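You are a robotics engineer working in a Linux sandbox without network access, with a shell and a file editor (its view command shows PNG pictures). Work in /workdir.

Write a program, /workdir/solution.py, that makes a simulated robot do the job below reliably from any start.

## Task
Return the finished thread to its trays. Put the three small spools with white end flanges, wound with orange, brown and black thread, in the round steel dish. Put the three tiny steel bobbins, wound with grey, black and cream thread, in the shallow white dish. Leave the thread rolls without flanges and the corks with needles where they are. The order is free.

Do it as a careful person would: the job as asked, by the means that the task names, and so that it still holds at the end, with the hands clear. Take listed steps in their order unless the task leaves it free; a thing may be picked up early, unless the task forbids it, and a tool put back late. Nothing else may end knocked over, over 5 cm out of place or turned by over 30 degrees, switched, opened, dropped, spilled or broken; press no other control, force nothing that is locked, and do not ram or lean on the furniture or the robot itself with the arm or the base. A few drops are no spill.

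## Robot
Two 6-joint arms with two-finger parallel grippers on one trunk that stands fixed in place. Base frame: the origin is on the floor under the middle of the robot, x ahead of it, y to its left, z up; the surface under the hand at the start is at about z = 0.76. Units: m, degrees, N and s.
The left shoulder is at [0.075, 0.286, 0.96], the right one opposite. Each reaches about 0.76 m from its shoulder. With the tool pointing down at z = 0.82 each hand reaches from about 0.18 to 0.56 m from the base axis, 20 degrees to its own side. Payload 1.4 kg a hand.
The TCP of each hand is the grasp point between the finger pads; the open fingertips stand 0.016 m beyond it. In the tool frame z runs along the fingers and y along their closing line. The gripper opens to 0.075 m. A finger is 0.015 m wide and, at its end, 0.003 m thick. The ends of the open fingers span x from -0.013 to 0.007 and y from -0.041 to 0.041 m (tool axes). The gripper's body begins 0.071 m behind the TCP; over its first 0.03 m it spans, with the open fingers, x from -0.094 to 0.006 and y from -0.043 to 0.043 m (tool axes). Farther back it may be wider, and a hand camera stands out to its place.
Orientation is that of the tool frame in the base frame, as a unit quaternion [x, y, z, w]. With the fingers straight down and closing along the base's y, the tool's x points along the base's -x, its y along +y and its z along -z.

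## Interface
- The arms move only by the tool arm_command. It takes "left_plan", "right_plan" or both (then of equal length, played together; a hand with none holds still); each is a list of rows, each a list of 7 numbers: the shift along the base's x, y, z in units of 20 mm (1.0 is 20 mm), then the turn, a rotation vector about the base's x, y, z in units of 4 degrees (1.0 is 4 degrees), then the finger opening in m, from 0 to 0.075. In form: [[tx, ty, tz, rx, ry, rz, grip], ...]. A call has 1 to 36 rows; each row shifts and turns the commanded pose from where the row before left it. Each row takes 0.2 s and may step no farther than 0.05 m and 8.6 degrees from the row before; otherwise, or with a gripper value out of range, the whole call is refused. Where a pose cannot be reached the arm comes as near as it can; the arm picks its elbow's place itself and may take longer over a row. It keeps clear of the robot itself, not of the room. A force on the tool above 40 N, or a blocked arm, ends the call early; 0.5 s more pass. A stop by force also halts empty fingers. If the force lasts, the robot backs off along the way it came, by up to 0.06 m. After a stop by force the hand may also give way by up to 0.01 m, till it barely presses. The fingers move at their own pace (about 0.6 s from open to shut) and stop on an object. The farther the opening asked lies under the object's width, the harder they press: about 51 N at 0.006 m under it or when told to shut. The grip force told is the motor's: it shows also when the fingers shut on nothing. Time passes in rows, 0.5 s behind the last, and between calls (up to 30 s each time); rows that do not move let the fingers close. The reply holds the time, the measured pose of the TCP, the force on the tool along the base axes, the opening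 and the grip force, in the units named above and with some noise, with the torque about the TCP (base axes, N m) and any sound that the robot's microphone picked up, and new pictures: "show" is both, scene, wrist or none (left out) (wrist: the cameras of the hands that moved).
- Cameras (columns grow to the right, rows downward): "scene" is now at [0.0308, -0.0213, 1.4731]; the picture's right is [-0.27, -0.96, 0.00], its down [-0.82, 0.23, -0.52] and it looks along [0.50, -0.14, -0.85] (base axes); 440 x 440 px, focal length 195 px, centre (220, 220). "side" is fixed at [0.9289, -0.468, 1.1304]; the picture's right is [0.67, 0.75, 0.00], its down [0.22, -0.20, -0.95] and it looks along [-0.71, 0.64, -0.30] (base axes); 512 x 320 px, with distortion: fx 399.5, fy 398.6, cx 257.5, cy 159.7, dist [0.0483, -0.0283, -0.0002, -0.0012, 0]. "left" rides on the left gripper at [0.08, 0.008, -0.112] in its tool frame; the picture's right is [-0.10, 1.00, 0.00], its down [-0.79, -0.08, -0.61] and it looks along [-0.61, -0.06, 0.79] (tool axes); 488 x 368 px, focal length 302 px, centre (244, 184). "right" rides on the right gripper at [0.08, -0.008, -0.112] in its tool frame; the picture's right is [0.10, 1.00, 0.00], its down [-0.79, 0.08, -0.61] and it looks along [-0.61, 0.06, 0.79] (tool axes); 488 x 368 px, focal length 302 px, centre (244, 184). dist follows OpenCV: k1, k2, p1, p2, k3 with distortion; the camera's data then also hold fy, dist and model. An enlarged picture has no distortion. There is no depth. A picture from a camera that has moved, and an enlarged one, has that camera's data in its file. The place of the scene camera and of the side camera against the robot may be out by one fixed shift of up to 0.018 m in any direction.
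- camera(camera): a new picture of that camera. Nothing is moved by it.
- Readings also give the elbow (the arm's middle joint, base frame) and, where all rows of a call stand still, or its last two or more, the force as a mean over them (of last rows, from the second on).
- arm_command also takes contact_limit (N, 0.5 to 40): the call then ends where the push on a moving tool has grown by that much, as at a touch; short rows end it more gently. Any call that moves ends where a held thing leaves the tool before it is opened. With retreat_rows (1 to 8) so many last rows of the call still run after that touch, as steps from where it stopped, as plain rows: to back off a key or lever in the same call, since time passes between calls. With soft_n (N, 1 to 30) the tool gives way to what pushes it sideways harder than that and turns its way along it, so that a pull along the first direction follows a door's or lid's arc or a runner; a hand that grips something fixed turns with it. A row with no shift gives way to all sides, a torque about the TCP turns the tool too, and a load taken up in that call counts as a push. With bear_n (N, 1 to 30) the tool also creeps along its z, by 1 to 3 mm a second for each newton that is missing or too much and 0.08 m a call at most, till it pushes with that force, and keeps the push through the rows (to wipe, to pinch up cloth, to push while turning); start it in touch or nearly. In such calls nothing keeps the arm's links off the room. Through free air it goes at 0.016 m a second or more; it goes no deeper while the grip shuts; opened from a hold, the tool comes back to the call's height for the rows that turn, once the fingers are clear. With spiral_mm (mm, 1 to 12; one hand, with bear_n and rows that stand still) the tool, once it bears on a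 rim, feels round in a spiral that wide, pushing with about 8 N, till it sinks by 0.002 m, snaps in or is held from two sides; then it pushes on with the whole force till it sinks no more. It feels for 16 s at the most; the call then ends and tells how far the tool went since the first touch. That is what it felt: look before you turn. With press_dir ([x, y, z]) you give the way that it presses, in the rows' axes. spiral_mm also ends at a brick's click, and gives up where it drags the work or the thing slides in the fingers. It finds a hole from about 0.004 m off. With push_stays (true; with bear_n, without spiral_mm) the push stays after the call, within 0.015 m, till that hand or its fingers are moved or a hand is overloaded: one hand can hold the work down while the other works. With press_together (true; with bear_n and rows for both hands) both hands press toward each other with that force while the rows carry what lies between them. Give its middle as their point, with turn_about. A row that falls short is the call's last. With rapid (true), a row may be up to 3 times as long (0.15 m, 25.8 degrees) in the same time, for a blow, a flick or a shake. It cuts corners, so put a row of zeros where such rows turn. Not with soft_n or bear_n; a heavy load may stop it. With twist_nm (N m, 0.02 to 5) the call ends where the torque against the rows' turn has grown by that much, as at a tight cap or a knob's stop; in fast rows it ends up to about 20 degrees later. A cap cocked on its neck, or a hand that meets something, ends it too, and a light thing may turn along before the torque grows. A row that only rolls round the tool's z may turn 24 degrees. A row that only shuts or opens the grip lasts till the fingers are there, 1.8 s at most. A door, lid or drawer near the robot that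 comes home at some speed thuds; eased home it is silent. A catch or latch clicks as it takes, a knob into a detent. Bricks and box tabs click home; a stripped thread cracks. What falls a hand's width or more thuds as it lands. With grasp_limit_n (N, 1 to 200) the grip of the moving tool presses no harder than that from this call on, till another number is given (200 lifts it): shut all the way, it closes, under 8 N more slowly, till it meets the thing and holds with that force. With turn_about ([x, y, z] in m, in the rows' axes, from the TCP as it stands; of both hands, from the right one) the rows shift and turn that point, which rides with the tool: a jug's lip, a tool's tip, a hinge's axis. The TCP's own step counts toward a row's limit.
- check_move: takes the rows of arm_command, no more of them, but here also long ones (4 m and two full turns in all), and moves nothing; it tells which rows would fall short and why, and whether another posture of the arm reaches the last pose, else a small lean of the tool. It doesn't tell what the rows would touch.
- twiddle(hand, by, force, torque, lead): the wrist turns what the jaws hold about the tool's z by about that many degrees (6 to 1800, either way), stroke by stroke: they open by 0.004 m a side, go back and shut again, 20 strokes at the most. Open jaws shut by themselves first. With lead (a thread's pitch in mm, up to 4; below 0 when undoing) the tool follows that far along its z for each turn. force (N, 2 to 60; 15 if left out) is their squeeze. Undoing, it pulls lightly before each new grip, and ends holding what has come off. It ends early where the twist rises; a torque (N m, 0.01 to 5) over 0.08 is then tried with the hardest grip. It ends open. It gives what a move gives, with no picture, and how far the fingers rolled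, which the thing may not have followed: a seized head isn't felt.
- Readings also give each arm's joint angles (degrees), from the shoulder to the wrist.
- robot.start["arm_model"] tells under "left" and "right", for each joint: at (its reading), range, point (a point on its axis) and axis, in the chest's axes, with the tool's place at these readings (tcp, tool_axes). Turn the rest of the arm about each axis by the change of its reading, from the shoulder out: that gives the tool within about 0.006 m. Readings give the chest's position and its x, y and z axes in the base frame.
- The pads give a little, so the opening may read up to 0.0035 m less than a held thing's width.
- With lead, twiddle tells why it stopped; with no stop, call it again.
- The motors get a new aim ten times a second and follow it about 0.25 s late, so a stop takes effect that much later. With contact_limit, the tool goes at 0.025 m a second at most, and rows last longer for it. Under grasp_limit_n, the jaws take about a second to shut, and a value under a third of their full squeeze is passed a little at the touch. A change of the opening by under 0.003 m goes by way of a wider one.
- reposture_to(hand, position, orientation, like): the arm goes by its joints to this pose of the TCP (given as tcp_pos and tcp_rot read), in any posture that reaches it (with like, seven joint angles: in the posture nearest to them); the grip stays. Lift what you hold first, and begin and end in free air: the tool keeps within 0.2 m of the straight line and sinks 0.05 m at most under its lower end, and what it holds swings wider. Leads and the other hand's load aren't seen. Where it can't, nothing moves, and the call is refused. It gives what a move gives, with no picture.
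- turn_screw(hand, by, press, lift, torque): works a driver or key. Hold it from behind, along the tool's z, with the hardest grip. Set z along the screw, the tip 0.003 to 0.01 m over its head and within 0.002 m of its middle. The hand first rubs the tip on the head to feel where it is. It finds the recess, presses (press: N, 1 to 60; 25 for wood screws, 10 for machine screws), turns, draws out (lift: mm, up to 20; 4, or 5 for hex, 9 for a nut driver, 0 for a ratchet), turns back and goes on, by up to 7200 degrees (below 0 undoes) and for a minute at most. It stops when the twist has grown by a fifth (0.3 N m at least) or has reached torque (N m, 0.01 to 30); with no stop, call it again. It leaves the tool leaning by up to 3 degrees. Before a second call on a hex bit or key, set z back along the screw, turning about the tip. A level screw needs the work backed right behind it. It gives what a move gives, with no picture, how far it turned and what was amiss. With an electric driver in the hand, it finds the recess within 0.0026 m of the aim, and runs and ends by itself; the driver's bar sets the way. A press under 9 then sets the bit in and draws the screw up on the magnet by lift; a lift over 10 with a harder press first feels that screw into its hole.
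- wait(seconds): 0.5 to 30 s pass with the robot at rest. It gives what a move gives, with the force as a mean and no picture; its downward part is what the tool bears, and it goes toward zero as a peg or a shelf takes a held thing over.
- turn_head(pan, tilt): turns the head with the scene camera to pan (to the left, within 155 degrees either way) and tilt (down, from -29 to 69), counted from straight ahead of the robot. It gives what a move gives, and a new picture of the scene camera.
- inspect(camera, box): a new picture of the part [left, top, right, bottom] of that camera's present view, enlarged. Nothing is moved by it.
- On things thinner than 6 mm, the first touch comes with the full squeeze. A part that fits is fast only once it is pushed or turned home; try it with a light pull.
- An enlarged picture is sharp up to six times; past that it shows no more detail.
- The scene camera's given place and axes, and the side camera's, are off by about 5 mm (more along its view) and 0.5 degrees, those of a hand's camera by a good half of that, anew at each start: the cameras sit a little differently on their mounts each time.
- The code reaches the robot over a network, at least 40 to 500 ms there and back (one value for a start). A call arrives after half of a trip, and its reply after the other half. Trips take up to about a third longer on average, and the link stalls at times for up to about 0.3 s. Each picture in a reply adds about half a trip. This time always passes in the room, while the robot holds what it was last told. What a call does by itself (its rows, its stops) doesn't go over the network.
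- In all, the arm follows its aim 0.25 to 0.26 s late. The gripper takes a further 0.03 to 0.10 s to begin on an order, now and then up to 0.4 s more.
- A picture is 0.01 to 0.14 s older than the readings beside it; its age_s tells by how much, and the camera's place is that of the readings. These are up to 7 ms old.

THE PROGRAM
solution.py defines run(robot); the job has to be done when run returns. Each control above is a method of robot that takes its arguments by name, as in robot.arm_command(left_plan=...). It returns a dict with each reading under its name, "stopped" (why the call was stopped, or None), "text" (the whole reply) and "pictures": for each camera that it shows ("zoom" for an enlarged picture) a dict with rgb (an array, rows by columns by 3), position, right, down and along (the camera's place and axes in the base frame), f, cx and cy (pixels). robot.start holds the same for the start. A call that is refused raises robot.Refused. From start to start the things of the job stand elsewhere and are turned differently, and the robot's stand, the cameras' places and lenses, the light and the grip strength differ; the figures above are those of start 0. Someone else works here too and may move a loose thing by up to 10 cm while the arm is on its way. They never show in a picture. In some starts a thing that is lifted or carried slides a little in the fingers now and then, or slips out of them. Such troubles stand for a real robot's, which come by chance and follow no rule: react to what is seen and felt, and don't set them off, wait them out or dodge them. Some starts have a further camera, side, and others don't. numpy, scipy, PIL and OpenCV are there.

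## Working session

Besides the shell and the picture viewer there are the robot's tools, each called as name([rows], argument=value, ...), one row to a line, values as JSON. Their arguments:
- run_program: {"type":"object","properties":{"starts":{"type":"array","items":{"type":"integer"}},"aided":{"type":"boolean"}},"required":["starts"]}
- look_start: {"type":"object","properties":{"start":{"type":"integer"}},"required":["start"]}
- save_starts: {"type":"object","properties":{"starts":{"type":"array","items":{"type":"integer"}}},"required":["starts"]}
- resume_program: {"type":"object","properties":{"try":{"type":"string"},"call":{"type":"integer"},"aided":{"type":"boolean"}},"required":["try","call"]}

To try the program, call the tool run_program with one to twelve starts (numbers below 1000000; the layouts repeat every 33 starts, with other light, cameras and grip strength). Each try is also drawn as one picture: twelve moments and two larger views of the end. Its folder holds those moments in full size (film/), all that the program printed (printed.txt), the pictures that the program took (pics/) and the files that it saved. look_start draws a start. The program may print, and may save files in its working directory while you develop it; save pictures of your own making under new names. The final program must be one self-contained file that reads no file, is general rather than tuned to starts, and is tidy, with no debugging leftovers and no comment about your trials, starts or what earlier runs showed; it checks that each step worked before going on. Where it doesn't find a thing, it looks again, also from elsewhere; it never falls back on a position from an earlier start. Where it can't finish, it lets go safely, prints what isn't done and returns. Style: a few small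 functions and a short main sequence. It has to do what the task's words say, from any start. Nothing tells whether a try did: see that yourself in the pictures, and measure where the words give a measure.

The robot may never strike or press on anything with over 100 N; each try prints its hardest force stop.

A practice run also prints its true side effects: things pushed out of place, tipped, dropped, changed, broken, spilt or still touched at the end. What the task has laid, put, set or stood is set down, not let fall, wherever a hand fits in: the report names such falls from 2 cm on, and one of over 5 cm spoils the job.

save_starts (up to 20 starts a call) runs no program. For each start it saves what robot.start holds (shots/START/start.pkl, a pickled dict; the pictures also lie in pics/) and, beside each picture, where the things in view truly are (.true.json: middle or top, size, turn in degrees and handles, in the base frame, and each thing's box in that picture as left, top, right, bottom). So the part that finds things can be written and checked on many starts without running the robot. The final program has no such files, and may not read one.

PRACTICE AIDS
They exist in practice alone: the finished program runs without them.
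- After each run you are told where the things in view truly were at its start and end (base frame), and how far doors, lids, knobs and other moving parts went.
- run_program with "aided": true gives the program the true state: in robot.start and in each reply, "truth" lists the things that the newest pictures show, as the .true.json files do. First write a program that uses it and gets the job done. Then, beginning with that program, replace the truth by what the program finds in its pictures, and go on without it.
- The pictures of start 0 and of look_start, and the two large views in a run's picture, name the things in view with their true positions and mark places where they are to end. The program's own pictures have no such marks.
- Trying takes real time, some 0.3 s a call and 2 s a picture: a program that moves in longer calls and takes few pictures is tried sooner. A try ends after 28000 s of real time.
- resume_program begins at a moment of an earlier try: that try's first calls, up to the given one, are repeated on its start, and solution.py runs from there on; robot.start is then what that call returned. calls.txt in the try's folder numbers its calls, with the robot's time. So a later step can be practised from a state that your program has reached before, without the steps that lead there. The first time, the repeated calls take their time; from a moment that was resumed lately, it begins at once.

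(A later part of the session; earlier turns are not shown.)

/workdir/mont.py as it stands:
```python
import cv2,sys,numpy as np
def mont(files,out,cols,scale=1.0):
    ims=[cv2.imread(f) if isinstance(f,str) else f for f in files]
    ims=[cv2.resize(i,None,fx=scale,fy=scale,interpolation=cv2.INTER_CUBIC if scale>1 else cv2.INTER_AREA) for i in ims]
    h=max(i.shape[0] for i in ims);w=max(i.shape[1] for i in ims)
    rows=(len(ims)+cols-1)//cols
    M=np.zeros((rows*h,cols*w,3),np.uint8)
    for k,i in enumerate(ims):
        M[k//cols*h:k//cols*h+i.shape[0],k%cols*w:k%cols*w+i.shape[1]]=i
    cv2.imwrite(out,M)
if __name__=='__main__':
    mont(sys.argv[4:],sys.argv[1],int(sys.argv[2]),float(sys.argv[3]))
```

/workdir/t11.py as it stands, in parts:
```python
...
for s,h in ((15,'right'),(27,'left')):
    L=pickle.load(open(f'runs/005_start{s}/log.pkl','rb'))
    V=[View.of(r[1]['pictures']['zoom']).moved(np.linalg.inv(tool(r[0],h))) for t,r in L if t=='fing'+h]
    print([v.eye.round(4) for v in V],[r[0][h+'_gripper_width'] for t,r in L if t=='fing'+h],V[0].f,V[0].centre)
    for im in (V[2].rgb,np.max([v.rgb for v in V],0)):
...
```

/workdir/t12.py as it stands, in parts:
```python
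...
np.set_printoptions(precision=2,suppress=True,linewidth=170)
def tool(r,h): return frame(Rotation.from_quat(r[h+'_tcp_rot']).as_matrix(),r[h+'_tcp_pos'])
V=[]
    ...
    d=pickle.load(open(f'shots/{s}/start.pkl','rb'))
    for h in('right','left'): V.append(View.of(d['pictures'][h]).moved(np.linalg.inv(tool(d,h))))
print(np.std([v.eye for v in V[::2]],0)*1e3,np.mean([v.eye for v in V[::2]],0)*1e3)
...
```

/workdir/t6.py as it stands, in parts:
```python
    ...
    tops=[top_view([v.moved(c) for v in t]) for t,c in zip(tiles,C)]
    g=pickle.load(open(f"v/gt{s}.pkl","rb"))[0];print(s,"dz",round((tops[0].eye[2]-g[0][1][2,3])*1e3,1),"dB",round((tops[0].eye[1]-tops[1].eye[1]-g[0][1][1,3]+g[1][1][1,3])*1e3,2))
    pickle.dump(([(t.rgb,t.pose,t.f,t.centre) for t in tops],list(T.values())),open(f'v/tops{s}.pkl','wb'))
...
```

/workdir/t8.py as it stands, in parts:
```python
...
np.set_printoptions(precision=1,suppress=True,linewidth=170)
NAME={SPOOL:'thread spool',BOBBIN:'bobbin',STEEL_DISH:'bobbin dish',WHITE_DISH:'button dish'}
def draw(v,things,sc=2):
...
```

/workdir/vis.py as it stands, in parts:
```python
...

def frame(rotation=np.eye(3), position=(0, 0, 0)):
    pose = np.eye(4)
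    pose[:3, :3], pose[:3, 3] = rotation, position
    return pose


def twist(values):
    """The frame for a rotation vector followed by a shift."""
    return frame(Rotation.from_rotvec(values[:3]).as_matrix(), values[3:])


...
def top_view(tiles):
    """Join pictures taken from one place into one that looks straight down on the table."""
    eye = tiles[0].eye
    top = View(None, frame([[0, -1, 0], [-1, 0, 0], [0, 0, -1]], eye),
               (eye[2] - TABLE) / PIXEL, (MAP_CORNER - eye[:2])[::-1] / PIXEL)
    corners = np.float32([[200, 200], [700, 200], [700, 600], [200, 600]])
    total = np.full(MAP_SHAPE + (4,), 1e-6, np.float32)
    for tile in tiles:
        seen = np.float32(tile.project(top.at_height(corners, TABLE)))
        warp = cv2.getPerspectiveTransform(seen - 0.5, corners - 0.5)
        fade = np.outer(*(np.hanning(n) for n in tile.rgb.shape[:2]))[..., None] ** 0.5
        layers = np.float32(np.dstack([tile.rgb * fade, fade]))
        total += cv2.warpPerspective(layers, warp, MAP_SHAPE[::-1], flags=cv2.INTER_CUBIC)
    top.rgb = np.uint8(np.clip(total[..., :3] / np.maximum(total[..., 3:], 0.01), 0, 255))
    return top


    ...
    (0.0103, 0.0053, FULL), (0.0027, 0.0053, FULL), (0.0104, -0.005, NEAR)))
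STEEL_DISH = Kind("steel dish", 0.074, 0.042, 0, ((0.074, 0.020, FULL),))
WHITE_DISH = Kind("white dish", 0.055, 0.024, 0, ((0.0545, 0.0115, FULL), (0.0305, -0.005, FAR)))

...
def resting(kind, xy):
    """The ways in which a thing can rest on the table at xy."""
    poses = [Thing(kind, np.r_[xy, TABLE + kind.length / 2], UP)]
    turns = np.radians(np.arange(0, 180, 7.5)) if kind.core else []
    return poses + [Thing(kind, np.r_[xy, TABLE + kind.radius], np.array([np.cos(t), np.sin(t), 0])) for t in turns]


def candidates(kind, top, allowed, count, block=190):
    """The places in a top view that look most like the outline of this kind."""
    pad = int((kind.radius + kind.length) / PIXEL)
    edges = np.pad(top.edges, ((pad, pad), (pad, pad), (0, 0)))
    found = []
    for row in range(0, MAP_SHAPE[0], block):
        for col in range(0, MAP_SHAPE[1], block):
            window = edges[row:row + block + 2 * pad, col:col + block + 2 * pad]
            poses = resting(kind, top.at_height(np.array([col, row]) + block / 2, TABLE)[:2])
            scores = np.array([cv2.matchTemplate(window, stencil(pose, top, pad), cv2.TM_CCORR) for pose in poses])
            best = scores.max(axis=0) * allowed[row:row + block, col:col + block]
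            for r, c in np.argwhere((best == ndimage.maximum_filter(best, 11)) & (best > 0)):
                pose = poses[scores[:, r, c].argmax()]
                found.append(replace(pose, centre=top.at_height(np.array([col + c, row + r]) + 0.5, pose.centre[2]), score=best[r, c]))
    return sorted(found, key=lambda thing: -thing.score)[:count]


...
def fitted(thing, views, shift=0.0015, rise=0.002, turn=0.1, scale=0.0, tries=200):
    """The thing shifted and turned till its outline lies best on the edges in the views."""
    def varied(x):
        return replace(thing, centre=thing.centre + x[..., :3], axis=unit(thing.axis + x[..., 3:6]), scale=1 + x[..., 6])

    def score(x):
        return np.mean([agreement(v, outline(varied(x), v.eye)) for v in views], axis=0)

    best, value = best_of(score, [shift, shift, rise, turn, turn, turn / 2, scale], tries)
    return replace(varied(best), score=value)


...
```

View /workdir/v/a.png

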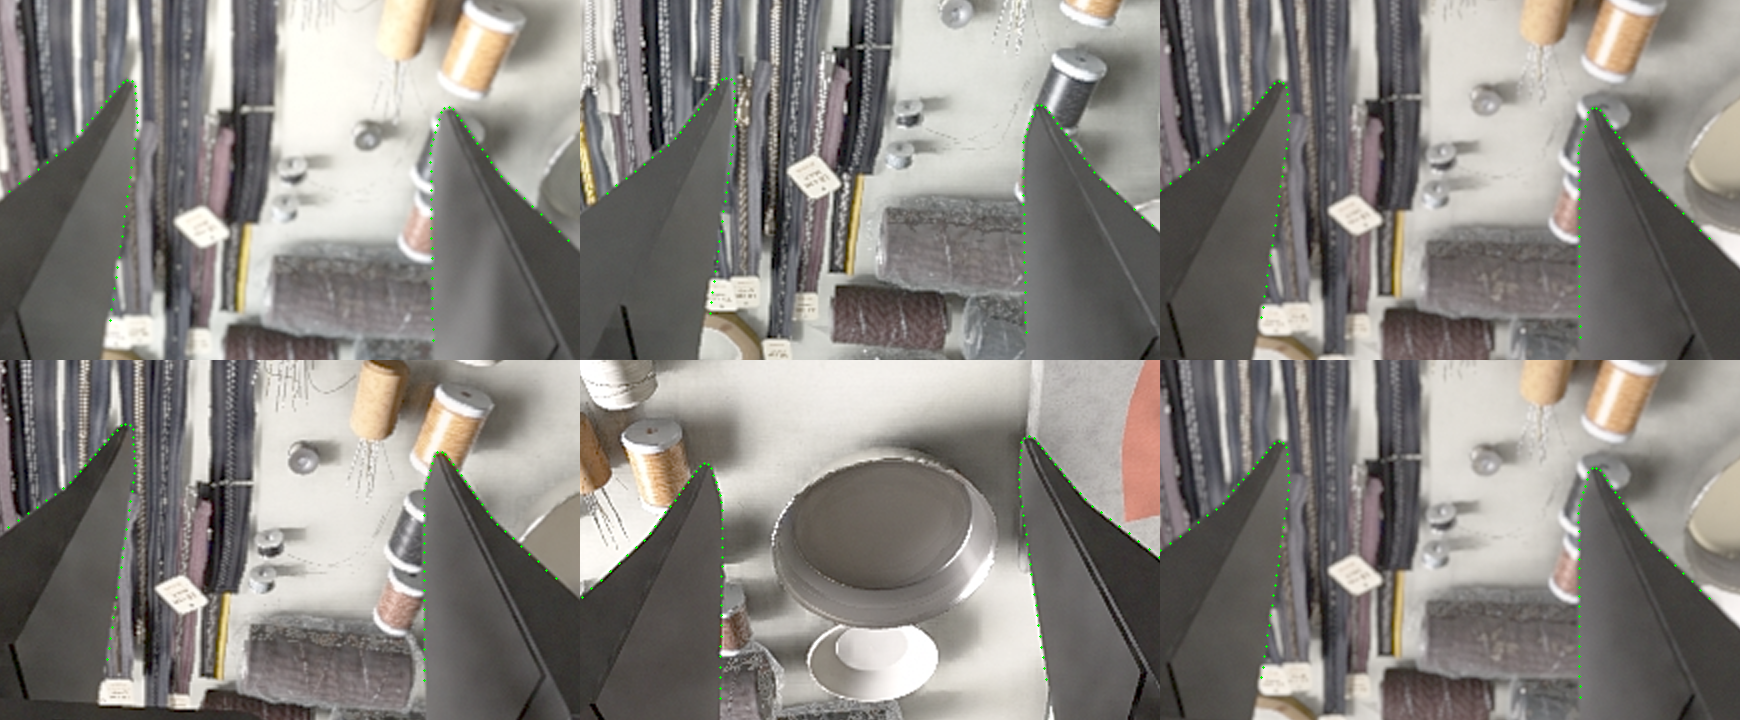

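```bash
cd /workdir; cat > core.py <<'E'
"""Put the flanged spools in the steel dish and the bobbins in the white dish.

Each round the head looks at the table from two sides, which gives a height map and the things on it.
One reel is then carried over; the hand finds its true place by matching its camera against that map.
"""
from dataclasses import dataclass, replace
from functools import cached_property

import cv2
import numpy as np
from scipy import ndimage
from scipy.optimize import least_squares
from scipy.spatial.transform import Rotation

TABLE = 0.76
UP = np.array([0.0, 0.0, 1.0])
DOWN = np.diag([-1.0, 1.0, -1.0])
PIXEL = 0.0008
VOXEL = 0.002
MAP_CORNER = np.array([0.75, 0.38])
MAP_SHAPE = (740, 950)
FULL, NEAR, FAR = (0, 360), (-90, 90), (70, 290)
P = dict(s0=.6, s1=2, k=1, eps=.015, hp=1, s2=5, cb=1.0)

# A finger in tool axes, y counted from its pad: its edge as the hand's camera sees it,
# and its cross sections as (z, x of its back, thickness).
FINGER_EDGE = np.array([(6, 15.5, -31.4), (6, 7.6, -12.9), (6, 2.3, 15.1),
                        (4.9, 0.4, 16), (-7.5, 0.4, 16), (-36.1, 0.4, -24.3)]) / 1000
FINGER_SECTIONS = np.array([(-62, -94, 22), (-47, -94, 22), (-32, -48, 16), (-13, -28, 8), (16, -7.5, 3)]) / 1000


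class Trouble(Exception):
    """A step did not work."""


# ---------------------------------------------------------------- geometry

def frame(rotation=np.eye(3), position=(0, 0, 0)):
    pose = np.eye(4)
    pose[:3, :3], pose[:3, 3] = rotation, position
    return pose


def twist(values):
    """The frame for a rotation vector followed by a shift."""
    return frame(Rotation.from_rotvec(values[:3]).as_matrix(), values[3:])


def norm(vector):
    return np.linalg.norm(vector, axis=-1)


def unit(vector):
    return vector / (norm(vector)[..., None] + 1e-12)


def segments(line):
    """The points of a line as pairs of segment ends."""
    return np.repeat(line, 2, axis=0)[1:-1]


def best_of(score, spread, tries=300, rounds=8):
    """The values, within about spread of zero, that score best. score takes many rows of values at once."""
    rng = np.random.default_rng(0)
    elite = np.zeros((1, len(spread)))
    for step in np.geomspace(1, 0.04, rounds):
        values = np.r_[elite, rng.choice(elite, tries) + step * rng.normal(0, spread, (tries, len(spread)))]
        scores = score(values)
        elite = values[np.argsort(-scores)[:tries // 25]]
    return elite[0], scores.max()


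# ---------------------------------------------------------------- the things

@dataclass(frozen=True)
class Kind:
    """A round thing. rings are its edges as (radius, place along the axis, arc in sight);
    a reel has the radius of its thread, a dish the (radius, height) of its floor."""
    name: str
    radius: float
    length: float
    rings: tuple
    thread: float = 0.0
    floor: tuple = ()

    @cached_property
    def strokes(self):
        lines = []
        for radius, place, arc in self.rings:
            turn = np.radians(np.linspace(*arc, 3 + int(np.ptp(arc) * radius ** 0.5 * 0.9)))
            lines.append(np.c_[radius * np.cos(turn), radius * np.sin(turn), np.full(len(turn), place)])
        for y in (-self.thread, self.thread) if self.thread else ():
            lines.append(np.linspace([0, y, -0.4 * self.length], [0, y, 0.3 * self.length], 2 + int(self.length / 0.004)))
        return np.concatenate([segments(line) for line in lines])


SPOOL = Kind("spool", 0.017, 0.0495, thread=0.0158, rings=(
    (0.0163, 0.0247, FULL), (0.0035, 0.0247, FULL), (0.0166, 0.0195, NEAR), (0.015, -0.020, NEAR), (0.0167, -0.0241, NEAR)))
BOBBIN = Kind("bobbin", 0.0104, 0.011, thread=0.009, rings=(
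    (0.0103, 0.0053, FULL), (0.0027, 0.0053, FULL), (0.0104, -0.005, NEAR)))
STEEL_DISH = Kind("steel dish", 0.074, 0.042, floor=(0.062, 0.003), rings=((0.074, 0.020, FULL),))
WHITE_DISH = Kind("white dish", 0.055, 0.024, floor=(0.030, 0.005), rings=((0.0545, 0.0115, FULL), (0.0305, -0.005, FAR)))
HOME = {SPOOL: STEEL_DISH, BOBBIN: WHITE_DISH}


@dataclass(eq=False)
class Thing:
    kind: Kind
    centre: np.ndarray
    axis: np.ndarray
    score: float = 0.0

    def outline(self, eye):
        """Segments along the edges that show from eye."""
        sight = eye - self.centre
        axis = self.axis * np.copysign(1, np.sum(self.axis * sight, axis=-1, keepdims=True))
        aside = unit(np.cross(axis, sight))
        return self.centre[..., None, :] + self.kind.strokes @ np.stack([np.cross(aside, axis), aside, axis], axis=-2)

    def extent(self, direction):
        """How far the thing reaches from its centre in a direction."""
        along = np.abs(np.sum(self.axis * direction, axis=-1)).clip(0, 1)
        return along * self.kind.length / 2 + np.sqrt(1 - along ** 2) * self.kind.radius

    def covers(self, points, margin):
        along = (points - self.centre) @ self.axis
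        across = norm(points - self.centre - along[..., None] * self.axis)
        return (np.abs(along) < self.kind.length / 2 + margin) & (across < self.kind.radius + margin)

    def surface(self, step):
        """Points all over a reel, or over the inside of a dish."""
        radius, half = self.kind.radius, self.kind.length / 2
        profile = [(0, -half), (radius, -half), (radius, half), (0, half)]
        if self.kind.floor:
            floor = np.array(self.kind.floor) - [0, half]
            profile = [floor, (radius - 0.002, half), (radius, half)]
        rings = []
        for r, z in subdivided(np.array(profile), step):
            turn = np.linspace(0, 2 * np.pi, int(2 * np.pi * r / step) + 1, endpoint=False)
            rings.append(np.c_[np.full(len(turn), z), r * np.cos(turn), r * np.sin(turn)])
        return self.centre + np.concatenate(rings) @ [self.axis, *np.linalg.svd([self.axis])[2][1:]]


def subdivided(line, step):
    parts = [np.linspace(a, b, int(norm(b - a) / step) + 1, endpoint=False) for a, b in zip(line, line[1:])]
    return np.concatenate(parts + [line[-1:]])


# ---------------------------------------------------------------- pictures

def blur(image, sigma):
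    return cv2.GaussianBlur(image, (0, 0), sigma)


def sample(image, pixels):
    grid = np.float32(pixels - 0.5).reshape(-1, pixels.shape[-2], 2)
    return cv2.remap(image, grid, None, cv2.INTER_CUBIC).reshape(pixels.shape[:-1] + image.shape[2:])


def texture(rgb):
    """Fine detail at even contrast, whatever the exposure."""
    grey = np.log(rgb.mean(axis=2, dtype=np.float32) + 20)
    detail = blur(grey, 0.8) - blur(grey, 3)
    return detail / np.sqrt(blur(detail ** 2, 3) + 0.015 ** 2)


@dataclass
class View:
    rgb: np.ndarray
    pose: np.ndarray
    f: float
    centre: np.ndarray

    @staticmethod
    def of(picture):
        axes = np.column_stack([picture["right"], picture["down"], picture["along"]])
        return View(picture["rgb"], frame(axes, picture["position"]), picture["f"], np.array([picture["cx"], picture["cy"]]))

    @property
    def eye(self):
        return self.pose[:3, 3]

    @cached_property
    def edges(self):
        """Sharp edges by their doubled angle, so that it does not matter which side is the lighter."""
        image = blur(np.log(np.float32(self.rgb) + 40), P['s0'])
        gx, gy = cv2.Scharr(image, -1, 1, 0) / 32, cv2.Scharr(image, -1, 0, 1) / 32
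        power = (gx ** 2 + gy ** 2).mean(axis=2)
        field = np.dstack([(gy ** 2 - gx ** 2).mean(axis=2), (-2 * gx * gy).mean(axis=2)])
        field /= (power + P['k'] * blur(power, P['s1']) + P['eps'] ** 2)[..., None] / 2
        return field - P['hp'] * blur(field, P['s2'])

    def moved(self, change):
        return replace(self, pose=change @ self.pose)

    def project(self, points):
        local = (points - self.eye) @ self.pose[:3, :3]
        return local[..., :2] / np.maximum(local[..., 2:], 0.005) * self.f + self.centre

    def at_height(self, pixels, z):
        rays = (pixels - self.centre) / self.f @ self.pose[:3, :2].T + self.pose[:3, 2]
        return self.eye + rays * ((z - self.eye[2]) / rays[..., 2])[..., None]

    def drawn(self, strokes):
        """Where segments lie in the picture, and their doubled directions weighted by length."""
        ends = self.project(strokes)
        first, last = ends[..., 0::2, :], ends[..., 1::2, :]
        dx, dy = np.moveaxis(last - first, -1, 0)
        length = np.sqrt(dx * dx + dy * dy) + 1e-9
        weight = 1 / (length * length.sum(axis=-1, keepdims=True))
        return (first + last) / 2, np.stack([(dx * dx - dy * dy) * weight, 2 * dx * dy * weight], axis=-1)

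    def agreement(self, strokes):
        pixels, directions = self.drawn(strokes)
        return (sample(self.edges, pixels) * directions).sum(axis=(-1, -2))


def top_view(tiles):
    """Join pictures taken from one place into one that looks straight down on the table."""
    eye = tiles[0].eye
    top = View(None, frame([[0, -1, 0], [-1, 0, 0], [0, 0, -1]], eye),
               (eye[2] - TABLE) / PIXEL, (MAP_CORNER - eye[:2])[::-1] / PIXEL)
    corners = np.float32([[200, 200], [700, 200], [700, 600], [200, 600]])
    total = np.zeros(MAP_SHAPE + (4,), np.float32)
    for tile in tiles:
        seen = np.float32(tile.project(top.at_height(corners, TABLE)))
        warp = cv2.getPerspectiveTransform(seen - 0.5, corners - 0.5)
        fade = np.sqrt(np.outer(*map(np.hanning, tile.rgb.shape[:2])))[..., None]
        total += cv2.warpPerspective(np.float32(np.dstack([tile.rgb * fade, fade])), warp, MAP_SHAPE[::-1], flags=cv2.INTER_CUBIC)
    top.rgb = np.uint8(np.clip(total[..., :3] / np.maximum(total[..., 3:], 0.001), 0, 255))
    return top


def height_map(tops):
    """Height over the table for each pixel of the first view, and how well the views agree there."""
    first, second = (texture(top.rgb) for top in tops)
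    heights = np.arange(-0.010, 0.090, 0.002, dtype=np.float32)
    baseline = (tops[0].eye - tops[1].eye)[1::-1] / PIXEL
    matches = np.empty((len(heights),) + MAP_SHAPE, np.float32)
    for layer, height in zip(matches, heights):
        shift = baseline * height / (tops[0].eye[2] - TABLE - height)
        other = cv2.warpAffine(second, np.c_[np.eye(2), shift], MAP_SHAPE[::-1], flags=cv2.INTER_LANCZOS4)
        match = blur(first * other, 2.5) / (blur(first ** 2 + other ** 2, 2.5) / 2 + 0.1)
        layer[:] = (2 * match + blur(match, 8)) / 3
    best = matches.max(axis=0)
    return cv2.medianBlur(heights[matches.argmax(axis=0)], 5), np.minimum(best, best - matches.mean(axis=0) + 0.2)


# ---------------------------------------------------------------- finding things

def resting(kind, xy):
    """The ways in which a thing can rest on the table at xy."""
    turns = np.radians(np.arange(0, 180, 7.5)) if kind.thread else []
    lying = [Thing(kind, np.r_[xy, TABLE + kind.radius], np.array([np.cos(t), np.sin(t), 0])) for t in turns]
    return lying + [Thing(kind, np.r_[xy, TABLE + kind.length / 2], UP)]


def stencil(thing, view, pad):
    pixels, directions = view.drawn(thing.outline(view.eye))
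    cols, rows = np.rint(pixels - view.project(thing.centre) + pad).astype(int).T
    image = np.zeros((2 * pad + 1, 2 * pad + 1, 2), np.float32)
    np.add.at(image, (rows, cols), directions)
    image = blur(image, P['cb'])
    return image / np.linalg.norm(image)


def candidates(kind, top, count, allowed=np.ones(MAP_SHAPE), block=190):
    """The places in a top view that look most like the outline of this kind."""
    pad = int((kind.radius + kind.length / 2) / PIXEL) + 12
    edges = np.pad(top.edges, ((pad, pad), (pad, pad), (0, 0)))
    found = []
    for row in range(0, MAP_SHAPE[0], block):
        for col in range(0, MAP_SHAPE[1], block):
            window = edges[row:row + block + 2 * pad, col:col + block + 2 * pad]
            poses = resting(kind, top.at_height(np.array([col, row]) + block / 2, TABLE)[:2])
            scores = np.array([cv2.matchTemplate(window, stencil(pose, top, pad), cv2.TM_CCORR) for pose in poses])
            best = scores.max(axis=0) * allowed[row:row + block, col:col + block]
            for r, c in np.argwhere((best == ndimage.maximum_filter(best, 11)) & (best > 0)):
                pose = poses[scores[:, r, c].argmax()]
                centre = top.at_height(np.array([col + c, row + r]) + 0.5, pose.centre[2])
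                found.append(replace(pose, centre=centre, score=best[r, c]))
    return sorted(found, key=lambda thing: -thing.score)[:count]


def fitted(thing, views, shift=0.0015, depth=0.002, tries=200):
    """The thing shifted and turned till its outline lies best on the edges in the views."""
    axes = np.array([[1, 0, 0], [0, 1, 0], unit(views[0].eye - thing.centre)])

    def varied(x):
        return replace(thing, centre=thing.centre + x[..., :3] @ axes, axis=unit(thing.axis + x[..., 3:]))

    def score(x):
        return np.mean([view.agreement(varied(x).outline(view.eye)) for view in views], axis=0) - (0.1 * x[:, 2] / depth) ** 2

    turn = 0.1 if thing.kind.thread else 0
    best, value = best_of(score, [shift, shift, depth, turn, turn, turn / 2], tries)
    return replace(varied(best), score=value)


def find_dish(kind, tops, depth=0.0002):
    dish = max((fitted(guess, tops, 0.002, depth, 500) for guess in candidates(kind, tops[0], 4)), key=lambda thing: thing.score)
    if dish.score < 0.25:
        raise Trouble(f"the {kind.name} is not in sight")
    return dish


def align_pair(tops, pans):
    """Corrections for both head poses, from the error of the mount that makes matching rays meet."""
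    sift = cv2.SIFT_create(3000)
    images = [np.uint8(np.clip(128 + 50 * texture(top.rgb), 0, 255)) for top in tops]
    (keys_a, looks_a), (keys_b, looks_b) = (sift.detectAndCompute(image, None) for image in images)
    good = [m for m, other in cv2.BFMatcher().knnMatch(looks_a, looks_b, 2) if m.distance < 0.7 * other.distance]
    pixels = np.array([(keys_a[m.queryIdx].pt, keys_b[m.trainIdx].pt) for m in good]) + 0.5
    pixels = pixels[norm(pixels[:, 0] - pixels[:, 1]) < 80]
    heads = [twist([0, 0, np.radians(pan), *top.eye]) for top, pan in zip(tops, pans)]

    def corrections(mount):
        return [head @ twist([*mount[:2], 0, *mount[2:], 0]) @ np.linalg.inv(head) for head in heads]

    def misses(mount):
        a, b = (tops[i].moved(change).at_height(pixels[:, i], TABLE) for i, change in enumerate(corrections(mount)))
        gap = (a - b) / PIXEL
        return np.r_[gap[:, 0], np.median(gap[:, 1]), mount / 0.05]

    mount = np.zeros(4)
    for loss in ("soft_l1", "cauchy"):
        mount = least_squares(misses, mount, loss=loss, f_scale=0.5, x_scale=0.01).x
    return corrections(mount)


def level_pair(tops):
    """Corrections that give the white dish its known size and stand it on the table."""
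    centres = [find_dish(WHITE_DISH, [top], depth=0.02).centre for top in tops]
    z = np.mean(centres, axis=0)[2]
    sideways = [top.at_height(top.project(centre), z)[1] for top, centre in zip(tops, centres)]
    return [frame(position=[0, np.mean(sideways) - y, TABLE + WHITE_DISH.length / 2 - z]) for y in sideways]


class Scene:
    """What the head sees: the table's relief, the dishes and the reels."""

    def __init__(self, tops):
        self.tops = tops
        heights, self.trust = height_map(tops)
        self.raw = heights
        self.heights = heights.clip(0) * (self.trust > 0.45)
        pixels = np.dstack(np.indices(MAP_SHAPE)[::-1]) + 0.5
        self.points = tops[0].at_height(pixels, TABLE + self.heights)
        self.flat = tops[0].at_height(pixels, TABLE + 0.015)

    @cached_property
    def landmarks(self):
        grey = np.log(self.tops[0].rgb.mean(axis=2, dtype=np.float32) + 40)
        corners = cv2.goodFeaturesToTrack(blur(grey, 1), 1500, 0.002, 9, mask=np.uint8(self.trust > 0.55), blockSize=9)
        return corners[:, 0].astype(int)

    def sightings(self, view, clear, ground, shrink, half, reach):
        """Landmarks of the map and the pixels where the view shows them, sought within reach of where they should be."""
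        pixels = np.float32(view.project(ground[::shrink, ::shrink]))
        usable = sample(clear, pixels) > 0.9
        seen = texture(sample(blur(view.rgb, 0.4 * shrink), pixels)) * usable
        known = texture(blur(self.tops[0].rgb, 0.4 * shrink)[::shrink, ::shrink])
        points, spots = [], []
        for col, row in self.landmarks // shrink:
            if usable[row, col]:
                patch, window = (cv2.getRectSubPix(image, (2 * size + 1,) * 2, (float(col), float(row)))
                                 for image, size in ((known, half), (seen, half + reach)))
                scores = cv2.matchTemplate(window, patch, cv2.TM_CCORR) / np.sum(patch ** 2)
                _, best, _, at = cv2.minMaxLoc(scores)
                if best > 0.35:
                    points.append(self.points[row * shrink, col * shrink])
                    spots.append(np.add(at, (col, row)) - reach + 0.5)
        if len(points) < 12:
            raise Trouble("the hand's camera does not know this place")
        return np.array(points), np.float64(sample(pixels, np.array(spots)))

    def located(self, view, clear, stages):
        for ground, shrink, half, reach, tolerance in stages:
            points, pixels = self.sightings(view, clear, getattr(self, ground), shrink, half, reach)
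            view, count = resected(view, points, pixels, tolerance)
            self.info.append((count, len(points)))
        return view


def resected(view, points, pixels, tolerance):
    """The view placed so that as many of the points as possible fall on their pixels."""
    local = (points - view.eye) @ view.pose[:3, :3]
    ok, turn, shift, kept = cv2.solvePnPRansac(local, (pixels - view.centre) / view.f, np.eye(3), None, iterationsCount=3000,
                                               reprojectionError=tolerance / view.f, confidence=0.9999, flags=cv2.SOLVEPNP_AP3P)
    if not ok or len(kept) < 10:
        raise Trouble("the hand's camera does not know this place")

    def placed(x):
        return replace(view, pose=view.pose @ twist(x))

    def misses(x, kept):
        return np.r_[(placed(x).project(points[kept]) - pixels[kept]).ravel(), x[:3] / 0.1, x[3:] / 0.02]

    x = least_squares(misses, np.zeros(6), args=(kept.ravel(),), x_scale=0.01).x
    x = least_squares(misses, x, args=(slice(None),), loss="cauchy", f_scale=tolerance / 3, x_scale=0.01).x
    return placed(x), np.sum(norm(placed(x).project(points) - pixels) < tolerance)


def gripper_parts(opening, step=0.005):
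    """Points over the two fingers, the body and the camera, in tool axes."""
    z = np.arange(0.016, -0.062, -step)
    back, thickness = (np.interp(z, FINGER_SECTIONS[:, 0], FINGER_SECTIONS[:, i]) for i in (1, 2))
    finger = np.concatenate([subdivided(np.array([(0.006, 0, h), (0.006, t, h), (b, t, h), (b, 0, h), (0.006, 0, h)]), step + t / 2)[1:]
                             for h, b, t in zip(z, back, thickness)]) + [0, opening / 2, 0]
    body = np.mgrid[-0.094:0.006:5j, -0.05:0.05:5j, -0.11:-0.058:3j].reshape(3, -1).T
    camera = np.mgrid[0.072:0.108:3j, -0.022:0.022:3j, -0.14:-0.107:3j].reshape(3, -1).T
    return finger, finger * [1, -1, 1], body, camera
E
cat > t13.py <<'E'
from core import *
import pickle,time,sys
from mont import mont
np.set_printoptions(precision=1,suppress=True,linewidth=170)
KIND={'thread spool':SPOOL,'bobbin':BOBBIN,'bobbin dish':STEEL_DISH,'button dish':WHITE_DISH}
def truth_things(T):
    o=[]
    for t in T:
        if t['name'] in KIND:
            y=np.radians(t['yaw']+90);k=KIND[t['name']]
            c=np.array(t['centre']);lying=t['tilt']>45
            c[2]=TABLE+(k.radius if lying else k.length/2)
            th=Thing(k,c,np.array([np.cos(y),np.sin(y),0]) if lying else UP);th.L=t['size'][2];o.append(th)
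    return o
def tool(r,h): return frame(Rotation.from_quat(r[h+'_tcp_rot']).as_matrix(),r[h+'_tcp_pos'])
def draw(v,things,sc=2):
    im=cv2.resize(v.rgb[...,::-1],None,fx=sc,fy=sc,interpolation=cv2.INTER_CUBIC)
    for t in things:
        for p in v.drawn(t.outline(v.eye))[0]: cv2.circle(im,tuple(int(x) for x in p*sc),1,(0,255,0),-1)
        if t.score:cv2.putText(im,'%.2f'%t.score,tuple(int(x) for x in v.project(t.centre)*sc+[25,0]),0,.5,(0,255,255),1)
    return im
if __name__=='__main__':
  OUT=[]
  for s in (8,14,15,19,20,23,27,30):
    tops,T=pickle.load(open(f'v/gt{s}.pkl','rb'));sc=Scene([View(*t) for t in tops]);TH=truth_things(T)
    L=pickle.load(open(f'runs/005_start{s}/log.pkl','rb'))
    for i,(h,c,tilt,r,pic) in enumerate([r for t,r in L if t=='hover']):
        v=View.of(pic['pictures'][h]);Tl=tool(r,h);clear=np.ones(v.rgb.shape[:2],np.float32)
        for part in gripper_parts(r[h+'_gripper_width'])[:3]:
            cv2.fillConvexPoly(clear,cv2.convexHull(np.int32(v.project(part@Tl[:3,:3].T+Tl[:3,3]))),0)
        clear=cv2.erode(clear,np.ones((15,15)))
        sc.info=[];t0=time.time()
        try: w=sc.located(v,clear,[('flat',2,10,35,8),('points',1,11,12,3),('points',1,9,4,2)])
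        except Trouble: print(s,i,'FAIL',sc.info);continue
        t1=time.time()-t0
        E=w.pose@np.linalg.inv(v.pose);th=min(TH,key=lambda t:norm(t.centre-c));f=fitted(th,[w],.001,.004,400)
        OUT.append((s,i,(w.rgb,w.pose,w.f,w.centre),clear,T))
        if s in(8,27) or sc.info[-1][0]<40 or norm(f.centre-th.centre)>.004:
          print(s,i,h[0],tilt,th.kind.name[:5],np.array(sc.info).ravel(),Rotation.from_matrix(E[:3,:3]).as_rotvec(degrees=True),((E@Tl-Tl)[:3,3])*1e3,'fit',(f.centre-th.centre)*1e3,round(f.score,2),round(t1,1))
  pickle.dump(OUT,open('v/wrist.pkl','wb'))
E
time python t13.py
```

```text
8 0 r 0 bobbi [194 354 178 333 195 328] [-0.  -0.6 -0.3] [ 2.2 -0.  -1.2] fit [ 0.6 -0.4  0.1] 0.63 0.3
8 1 r 0 bobbi [129 266 125 256 148 249] [-0.1 -0.3 -0.5] [ 3.  -0.6 -1. ] fit [ 0.7 -0.   0.1] 0.62 0.3
8 2 r 0 bobbi [ 81 304 103 250  84 230] [ 0.7  0.9 -0.3] [2.2 0.7 1.1] fit [-0.3 -1.6  0.8] 0.9 0.5
8 3 r 0 bobbi [ 54 242  59 214  55 179] [0.8 2.  0.1] [2.5 0.9 1.5] fit [-1.2  0.9 -2.1] 0.93 0.6
8 4 r 0 bobbi [261 452 257 459 243 442] [-0.  -0.4 -0.3] [-0.2 -0.9 -1.2] fit [0.1 1.2 2.7] 0.83 0.3
8 5 r 0 bobbi [188 360 172 347 181 340] [ 0.  -0.4 -0.3] [ 0.1 -1.4 -1.2] fit [-0.5  1.4  2.9] 0.84 0.3
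8 6 r 6 spool [180 318 142 283 184 272] [-0.2 -0.2 -0.2] [ 1.2  0.4 -1.2] fit [-2.4 -0.3  5.2] 0.65 0.3
8 7 r 6 spool [111 224 104 204 133 187] [-0.4 -0.2 -0.2] [ 1.3  0.2 -2.1] fit [-2.3 -0.3  3.3] 0.64 0.2
8 8 r 20 spool [192 407 213 325 229 322] [-0.1 -0.3 -0.4] [ 1.3 -0.2 -0.8] fit [0.2 0.9 0. ] 0.65 0.3
8 9 r 20 spool [143 341 144 265 153 250] [-0.2 -0.3 -0.4] [ 1.9 -0.8 -1.4] fit [ 1.4  0.8 -1.7] 0.67 0.3
8 10 r 26 white [ 49 126  40 118  46  92] [ 0.7 -0.1 -0. ] [-0.5  2.6 -4.2] fit [ 0.7  3.4 -2.9] 0.65 0.3
8 11 r 26 white [ 25 115  16  95  24  70] [ 1.3 -0.9 -0.2] [-1.1  1.4 -3.3] fit [ 1.   2.4 -0.7] 0.71 0.6
8 12 l 10 spool [215 415 213 372 240 359] [ 0.5  1.6 -0.6] [ 0.5  3.5 -3.1] fit [ 0.4 -0.1 -1.8] 0.82 0.3
8 13 l 10 spool [145 329 149 303 170 283] [ 0.5  1.6 -0.6] [ 0.7  4.  -3. ] fit [ 0.5 -0.  -1.6] 0.83 0.3
8 14 l 10 steel [190 433 172 339 179 300] [-0.1  1.2 -0.6] [-1.   2.5 -1.7] fit [-1.4  1.4  1.9] 0.49 0.3
8 15 l 10 steel [138 325 121 262 131 225] [ 0.   1.4 -0.5] [-0.4  2.5 -1.4] fit [-1.8  1.   2. ] 0.48 0.3
14 1 r 0 bobbi [130 261 133 251 120 241] [-1.2  1.  -0.8] [-1.8 -6.  -3.5] fit [ 2.6 -0.1 -3.1] 0.64 0.2
14 3 r 0 bobbi [ 47 227  42 198  51 178] [-1.7  2.9 -0.9] [ 4.  -8.8 -0.4] fit [-3.   3.  -1.3] 0.93 0.7
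14 6 r 6 spool [152 283 148 251 166 241] [-1.9  0.6 -0.8] [-1.5 -7.3 -7.1] fit [-2.  -0.5  4. ] 0.66 0.2
14 7 r 6 spool [114 204 108 187 120 177] [-1.9  0.7 -0.8] [-1.1 -7.2 -6.7] fit [-2.2 -0.4  3.4] 0.67 0.2
14 10 r 32 white [15 91 13 75 13 48] [-1.  -2.8 -1.4] [ -0.3 -21.8   8.2] fit [ 0.9 -4.1  4.9] 0.19 0.7
14 11 r 32 white [15 74 12 66 12 48] [-0.1  2.1 -0.4] [  4.7 -10.2  -9.6] fit [0.2 0.8 1.4] 0.57 0.6
15 2 r 0 bobbi [ 98 345 120 286 139 254] [0.9 0.6 3.1] [ 5.4 -1.2 -2.4] fit [-1.5  2.7 -3.3] 1.01 0.4
15 3 r 0 bobbi [ 72 264  75 224  72 194] [0.5 1.3 3. ] [ 5.8 -0.6 -0.9] fit [-2.8  3.8 -4.3] 1.06 0.4
15 6 r 6 spool [209 351 205 328 225 310] [-0.4  0.8  3.5] [-1.2 -6.2 -1.7] fit [-2.2 -0.7  4.8] 0.71 0.3
15 10 r 38 white [17 86  9 62  7 50] [-2.1  9.9  4.2] [21.  -2.7 -5.4] fit [ 0.6  4.4 -7.8] 0.29 0.7
15 11 r 38 white [20 73 16 53 16 51] [-2.3 -0.9  3.2] [ 5.4 -2.  -7. ] fit [ 0.6  0.6 -0.9] 0.77 0.4
19 6 r 6 spool [188 322 151 287 178 278] [-1.2  0.4 -0.4] [-2.1 -0.4 -5.7] fit [-2.5 -0.1  5. ] 0.63 0.2
19 7 r 6 spool [132 223 114 213 121 203] [-1.2  0.5 -0.3] [-2.  -0.8 -5.1] fit [-2.5 -0.3  4.3] 0.58 0.2
19 10 r 38 white [ 26 100  26  85  17  59] [-4.2  2.8 -1. ] [ 1.7 -2.8 -8. ] fit [-1.   1.2 -0.1] 0.63 0.4
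19 11 r 38 white [13 81 16 72 10 45] [2.1 7.  1.6] [  4.4 -11.   -3.3] fit [ 0.2  1.2 -0.8] 0.34 0.6
19 14 l 10 steel [199 424 205 374 225 333] [-1.3 -1.2  1.4] [-2.1 -1.4 -0.1] fit [-2.7  0.7  3.3] 0.5 0.3
20 0 r 6 bobbi [266 380 244 362 253 352] [ 0.7 -0.4  0.4] [-3.9  0.2 -0.3] fit [ 2.3 -0.1 -5.5] 0.81 0.3
20 1 r 6 bobbi [186 285 145 271 154 260] [ 0.7 -0.3  0.5] [-3.6 -0.2 -0.7] fit [ 2.3 -0.1 -5.1] 0.75 0.2
20 3 r 0 bobbi [ 86 253  94 225  97 202] [ 0.7 -0.4 -0.2] [-0.3 -1.7 -1.3] fit [-1.4  3.1 -3.6] 0.78 0.3
20 6 r 6 spool [200 303 149 290 175 271] [ 0.7 -0.2  0.3] [-4.9  0.4 -1. ] fit [-2.6 -0.5  5.2] 0.6 0.2
20 7 r 6 spool [127 211 104 202 114 185] [ 0.7 -0.3  0.2] [-4.2  0.  -1.7] fit [-2.1 -0.4  3.6] 0.62 0.2
20 10 r 50 white [32 84 38 80 37 66] [ 0.9 -0.5  1.2] [-2.9 -2.1 -3.9] fit [ 0.7  3.4 -2.1] 0.53 0.2
20 11 r 50 white [28 82 20 65 23 56] [-1.6  1.4  1. ] [ 1.5 -5.5  2.8] fit [ 1.  -2.9  2.7] 0.58 0.3
20 14 l 10 steel [157 388 191 335 203 292] [ 0.1 -0.2  2.9] [-2.4 -3.3 -1.9] fit [-2.4  0.5  3.4] 0.5 0.3
23 2 r 0 bobbi [ 81 324 133 288 140 269] [-0.2 -0.5  4.5] [4.7 3.  1.5] fit [-2.3  2.7 -4.1] 1.0 0.4
23 3 r 0 bobbi [ 70 262 100 239 112 218] [ 0.2 -0.3  4.7] [5.9 2.4 0.5] fit [-1.4  0.  -4.9] 0.92 0.4
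23 6 r 6 spool [175 314 192 307 212 291] [-0.5 -0.5  5.1] [-3.8 -1.  -1. ] fit [-2.1 -0.6  3.8] 0.69 0.2
23 10 r 38 white [10 72  7 45  9 32] [-1.1  9.8 -0.9] [21.1 -0.5 -9.4] fit [-2.2 -0.6 -1.3] 0.24 0.6
23 11 r 38 white [18 69  9 43  5 27] [-0.5  8.3 -2.1] [14.5 -0.2 -8.3] fit [-0.1 -0.4  3.4] 0.24 0.5
23 14 l 10 steel [166 392 187 353 214 305] [-0.3 -2.6  2.4] [-2.2  0.5  3. ] fit [-2.9  0.9  3.7] 0.45 0.3
27 0 r 6 bobbi [169 334 171 298 162 282] [ 1.2  3.8 -2.7] [-1.5 -6.6 -0.3] fit [-1.3 -0.6  2.7] 0.67 0.3
27 1 r 6 bobbi [137 262 116 236 121 230] [ 1.3  3.9 -2.8] [-1.5 -6.4 -0.3] fit [ 0.3 -0.1 -0.6] 0.69 0.2
27 2 r 0 bobbi [ 76 297  85 272 113 253] [ 0.9  3.3 -3.5] [-1.4 -8.5 -4.1] fit [-0.4  2.8 -1.2] 0.93 0.5
27 3 r 0 bobbi [ 58 222  68 211  89 179] [ 0.6  3.2 -3.4] [-1.5 -8.1 -3.7] fit [-0.3  2.7 -1. ] 0.9 0.5
27 4 r 6 bobbi [166 383 203 388 189 371] [ 2.2  3.1 -2.8] [-1.2 -4.5 -1.2] fit [-0.5  0.5  2.9] 0.65 0.3
27 5 r 6 bobbi [120 320 151 322 147 308] [ 2.2  3.1 -2.7] [-1.1 -5.  -1.2] fit [0.1 0.6 1.8] 0.64 0.3
27 6 r 6 spool [144 290 144 263 168 259] [ 0.4  3.8 -2.7] [-1.7 -7.8 -1. ] fit [-2.2 -0.5  4.9] 0.62 0.2
27 7 r 6 spool [111 203 107 195 123 185] [ 0.2  4.1 -2.7] [-1.1 -7.9 -0.8] fit [-2.2 -0.5  4.3] 0.61 0.2
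27 8 r 26 spool [119 277 169 254 161 251] [ 1.6  4.2 -1.8] [-1.3 -8.6 -5. ] fit [ 1.3  0.9 -1. ] 0.66 0.2
27 9 r 26 spool [ 95 248 109 209 111 203] [ 1.6  4.3 -1.8] [-1.3 -8.7 -4.4] fit [ 0.8  1.1 -0.2] 0.66 0.3
27 10 r 50 white [34 90 22 67 26 59] [1.5 4.4 0.2] [  4.5  -8.7 -15.6] fit [ 1.8  4.  -2.4] 0.64 0.2
27 11 r 50 white [16 68  9 53 10 38] [3.  9.4 4.6] [  9.3 -11.4 -14.2] fit [-1.   3.  -1.9] 0.26 0.4
27 12 l 16 spool [224 488 278 471 318 452] [-1.   0.3  4.8] [-2.9 -4.5  0.2] fit [ 1.1 -0.1 -2.3] 0.84 0.3
27 13 l 16 spool [169 453 225 417 266 391] [-1.   0.3  4.9] [-3.1 -4.2  0.5] fit [ 0.6 -0.  -1.5] 0.81 0.3
27 14 l 10 steel [138 382 199 336 229 309] [-0.9 -0.4  5.2] [-1.  -2.2  0.7] fit [-2.2  0.8  3.1] 0.5 0.3
27 15 l 10 steel [ 68 276  86 217 113 195] [-0.8 -0.4  5.2] [-0.7 -2.6  0.9] fit [-1.9  1.7 -1.6] 0.06 0.4
30 2 r 0 bobbi [ 80 330 115 287 117 264] [-2.7  1.5  2.3] [ 3.8 -3.3  1.2] fit [-2.3  2.9 -4.7] 0.99 0.5
30 3 r 0 bobbi [ 57 257 106 236 109 216] [-2.9  0.4  2.1] [ 2.1 -3.  -0.1] fit [-2.4  3.4 -6.4] 1.0 0.4
30 6 r 6 spool [201 311 182 302 223 295] [-2.8 -0.2  2.5] [ 3.7 -5.6 -2.4] fit [-2.3 -0.5  4.8] 0.71 0.2
30 7 r 6 spool [121 210 123 227 139 212] [-3.  -0.1  2.5] [ 3.7 -5.7 -2.7] fit [-2.4 -0.4  3.7] 0.68 0.2
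30 10 r 38 white [26 90 37 94 32 78] [-2.9 -0.3  1.2] [ 1.7 -3.1 -8. ] fit [ 1.6  1.8 -1.2] 0.76 0.3
30 11 r 38 white [18 80  9 74 12 46] [0.1 7.6 6.4] [  8.7  -2.8 -11.1] fit [ 2.3 -1.4 -0.4] 0.2 0.6
real	0m56.725s
user	0m59.378s
sys	0m2.280s
```

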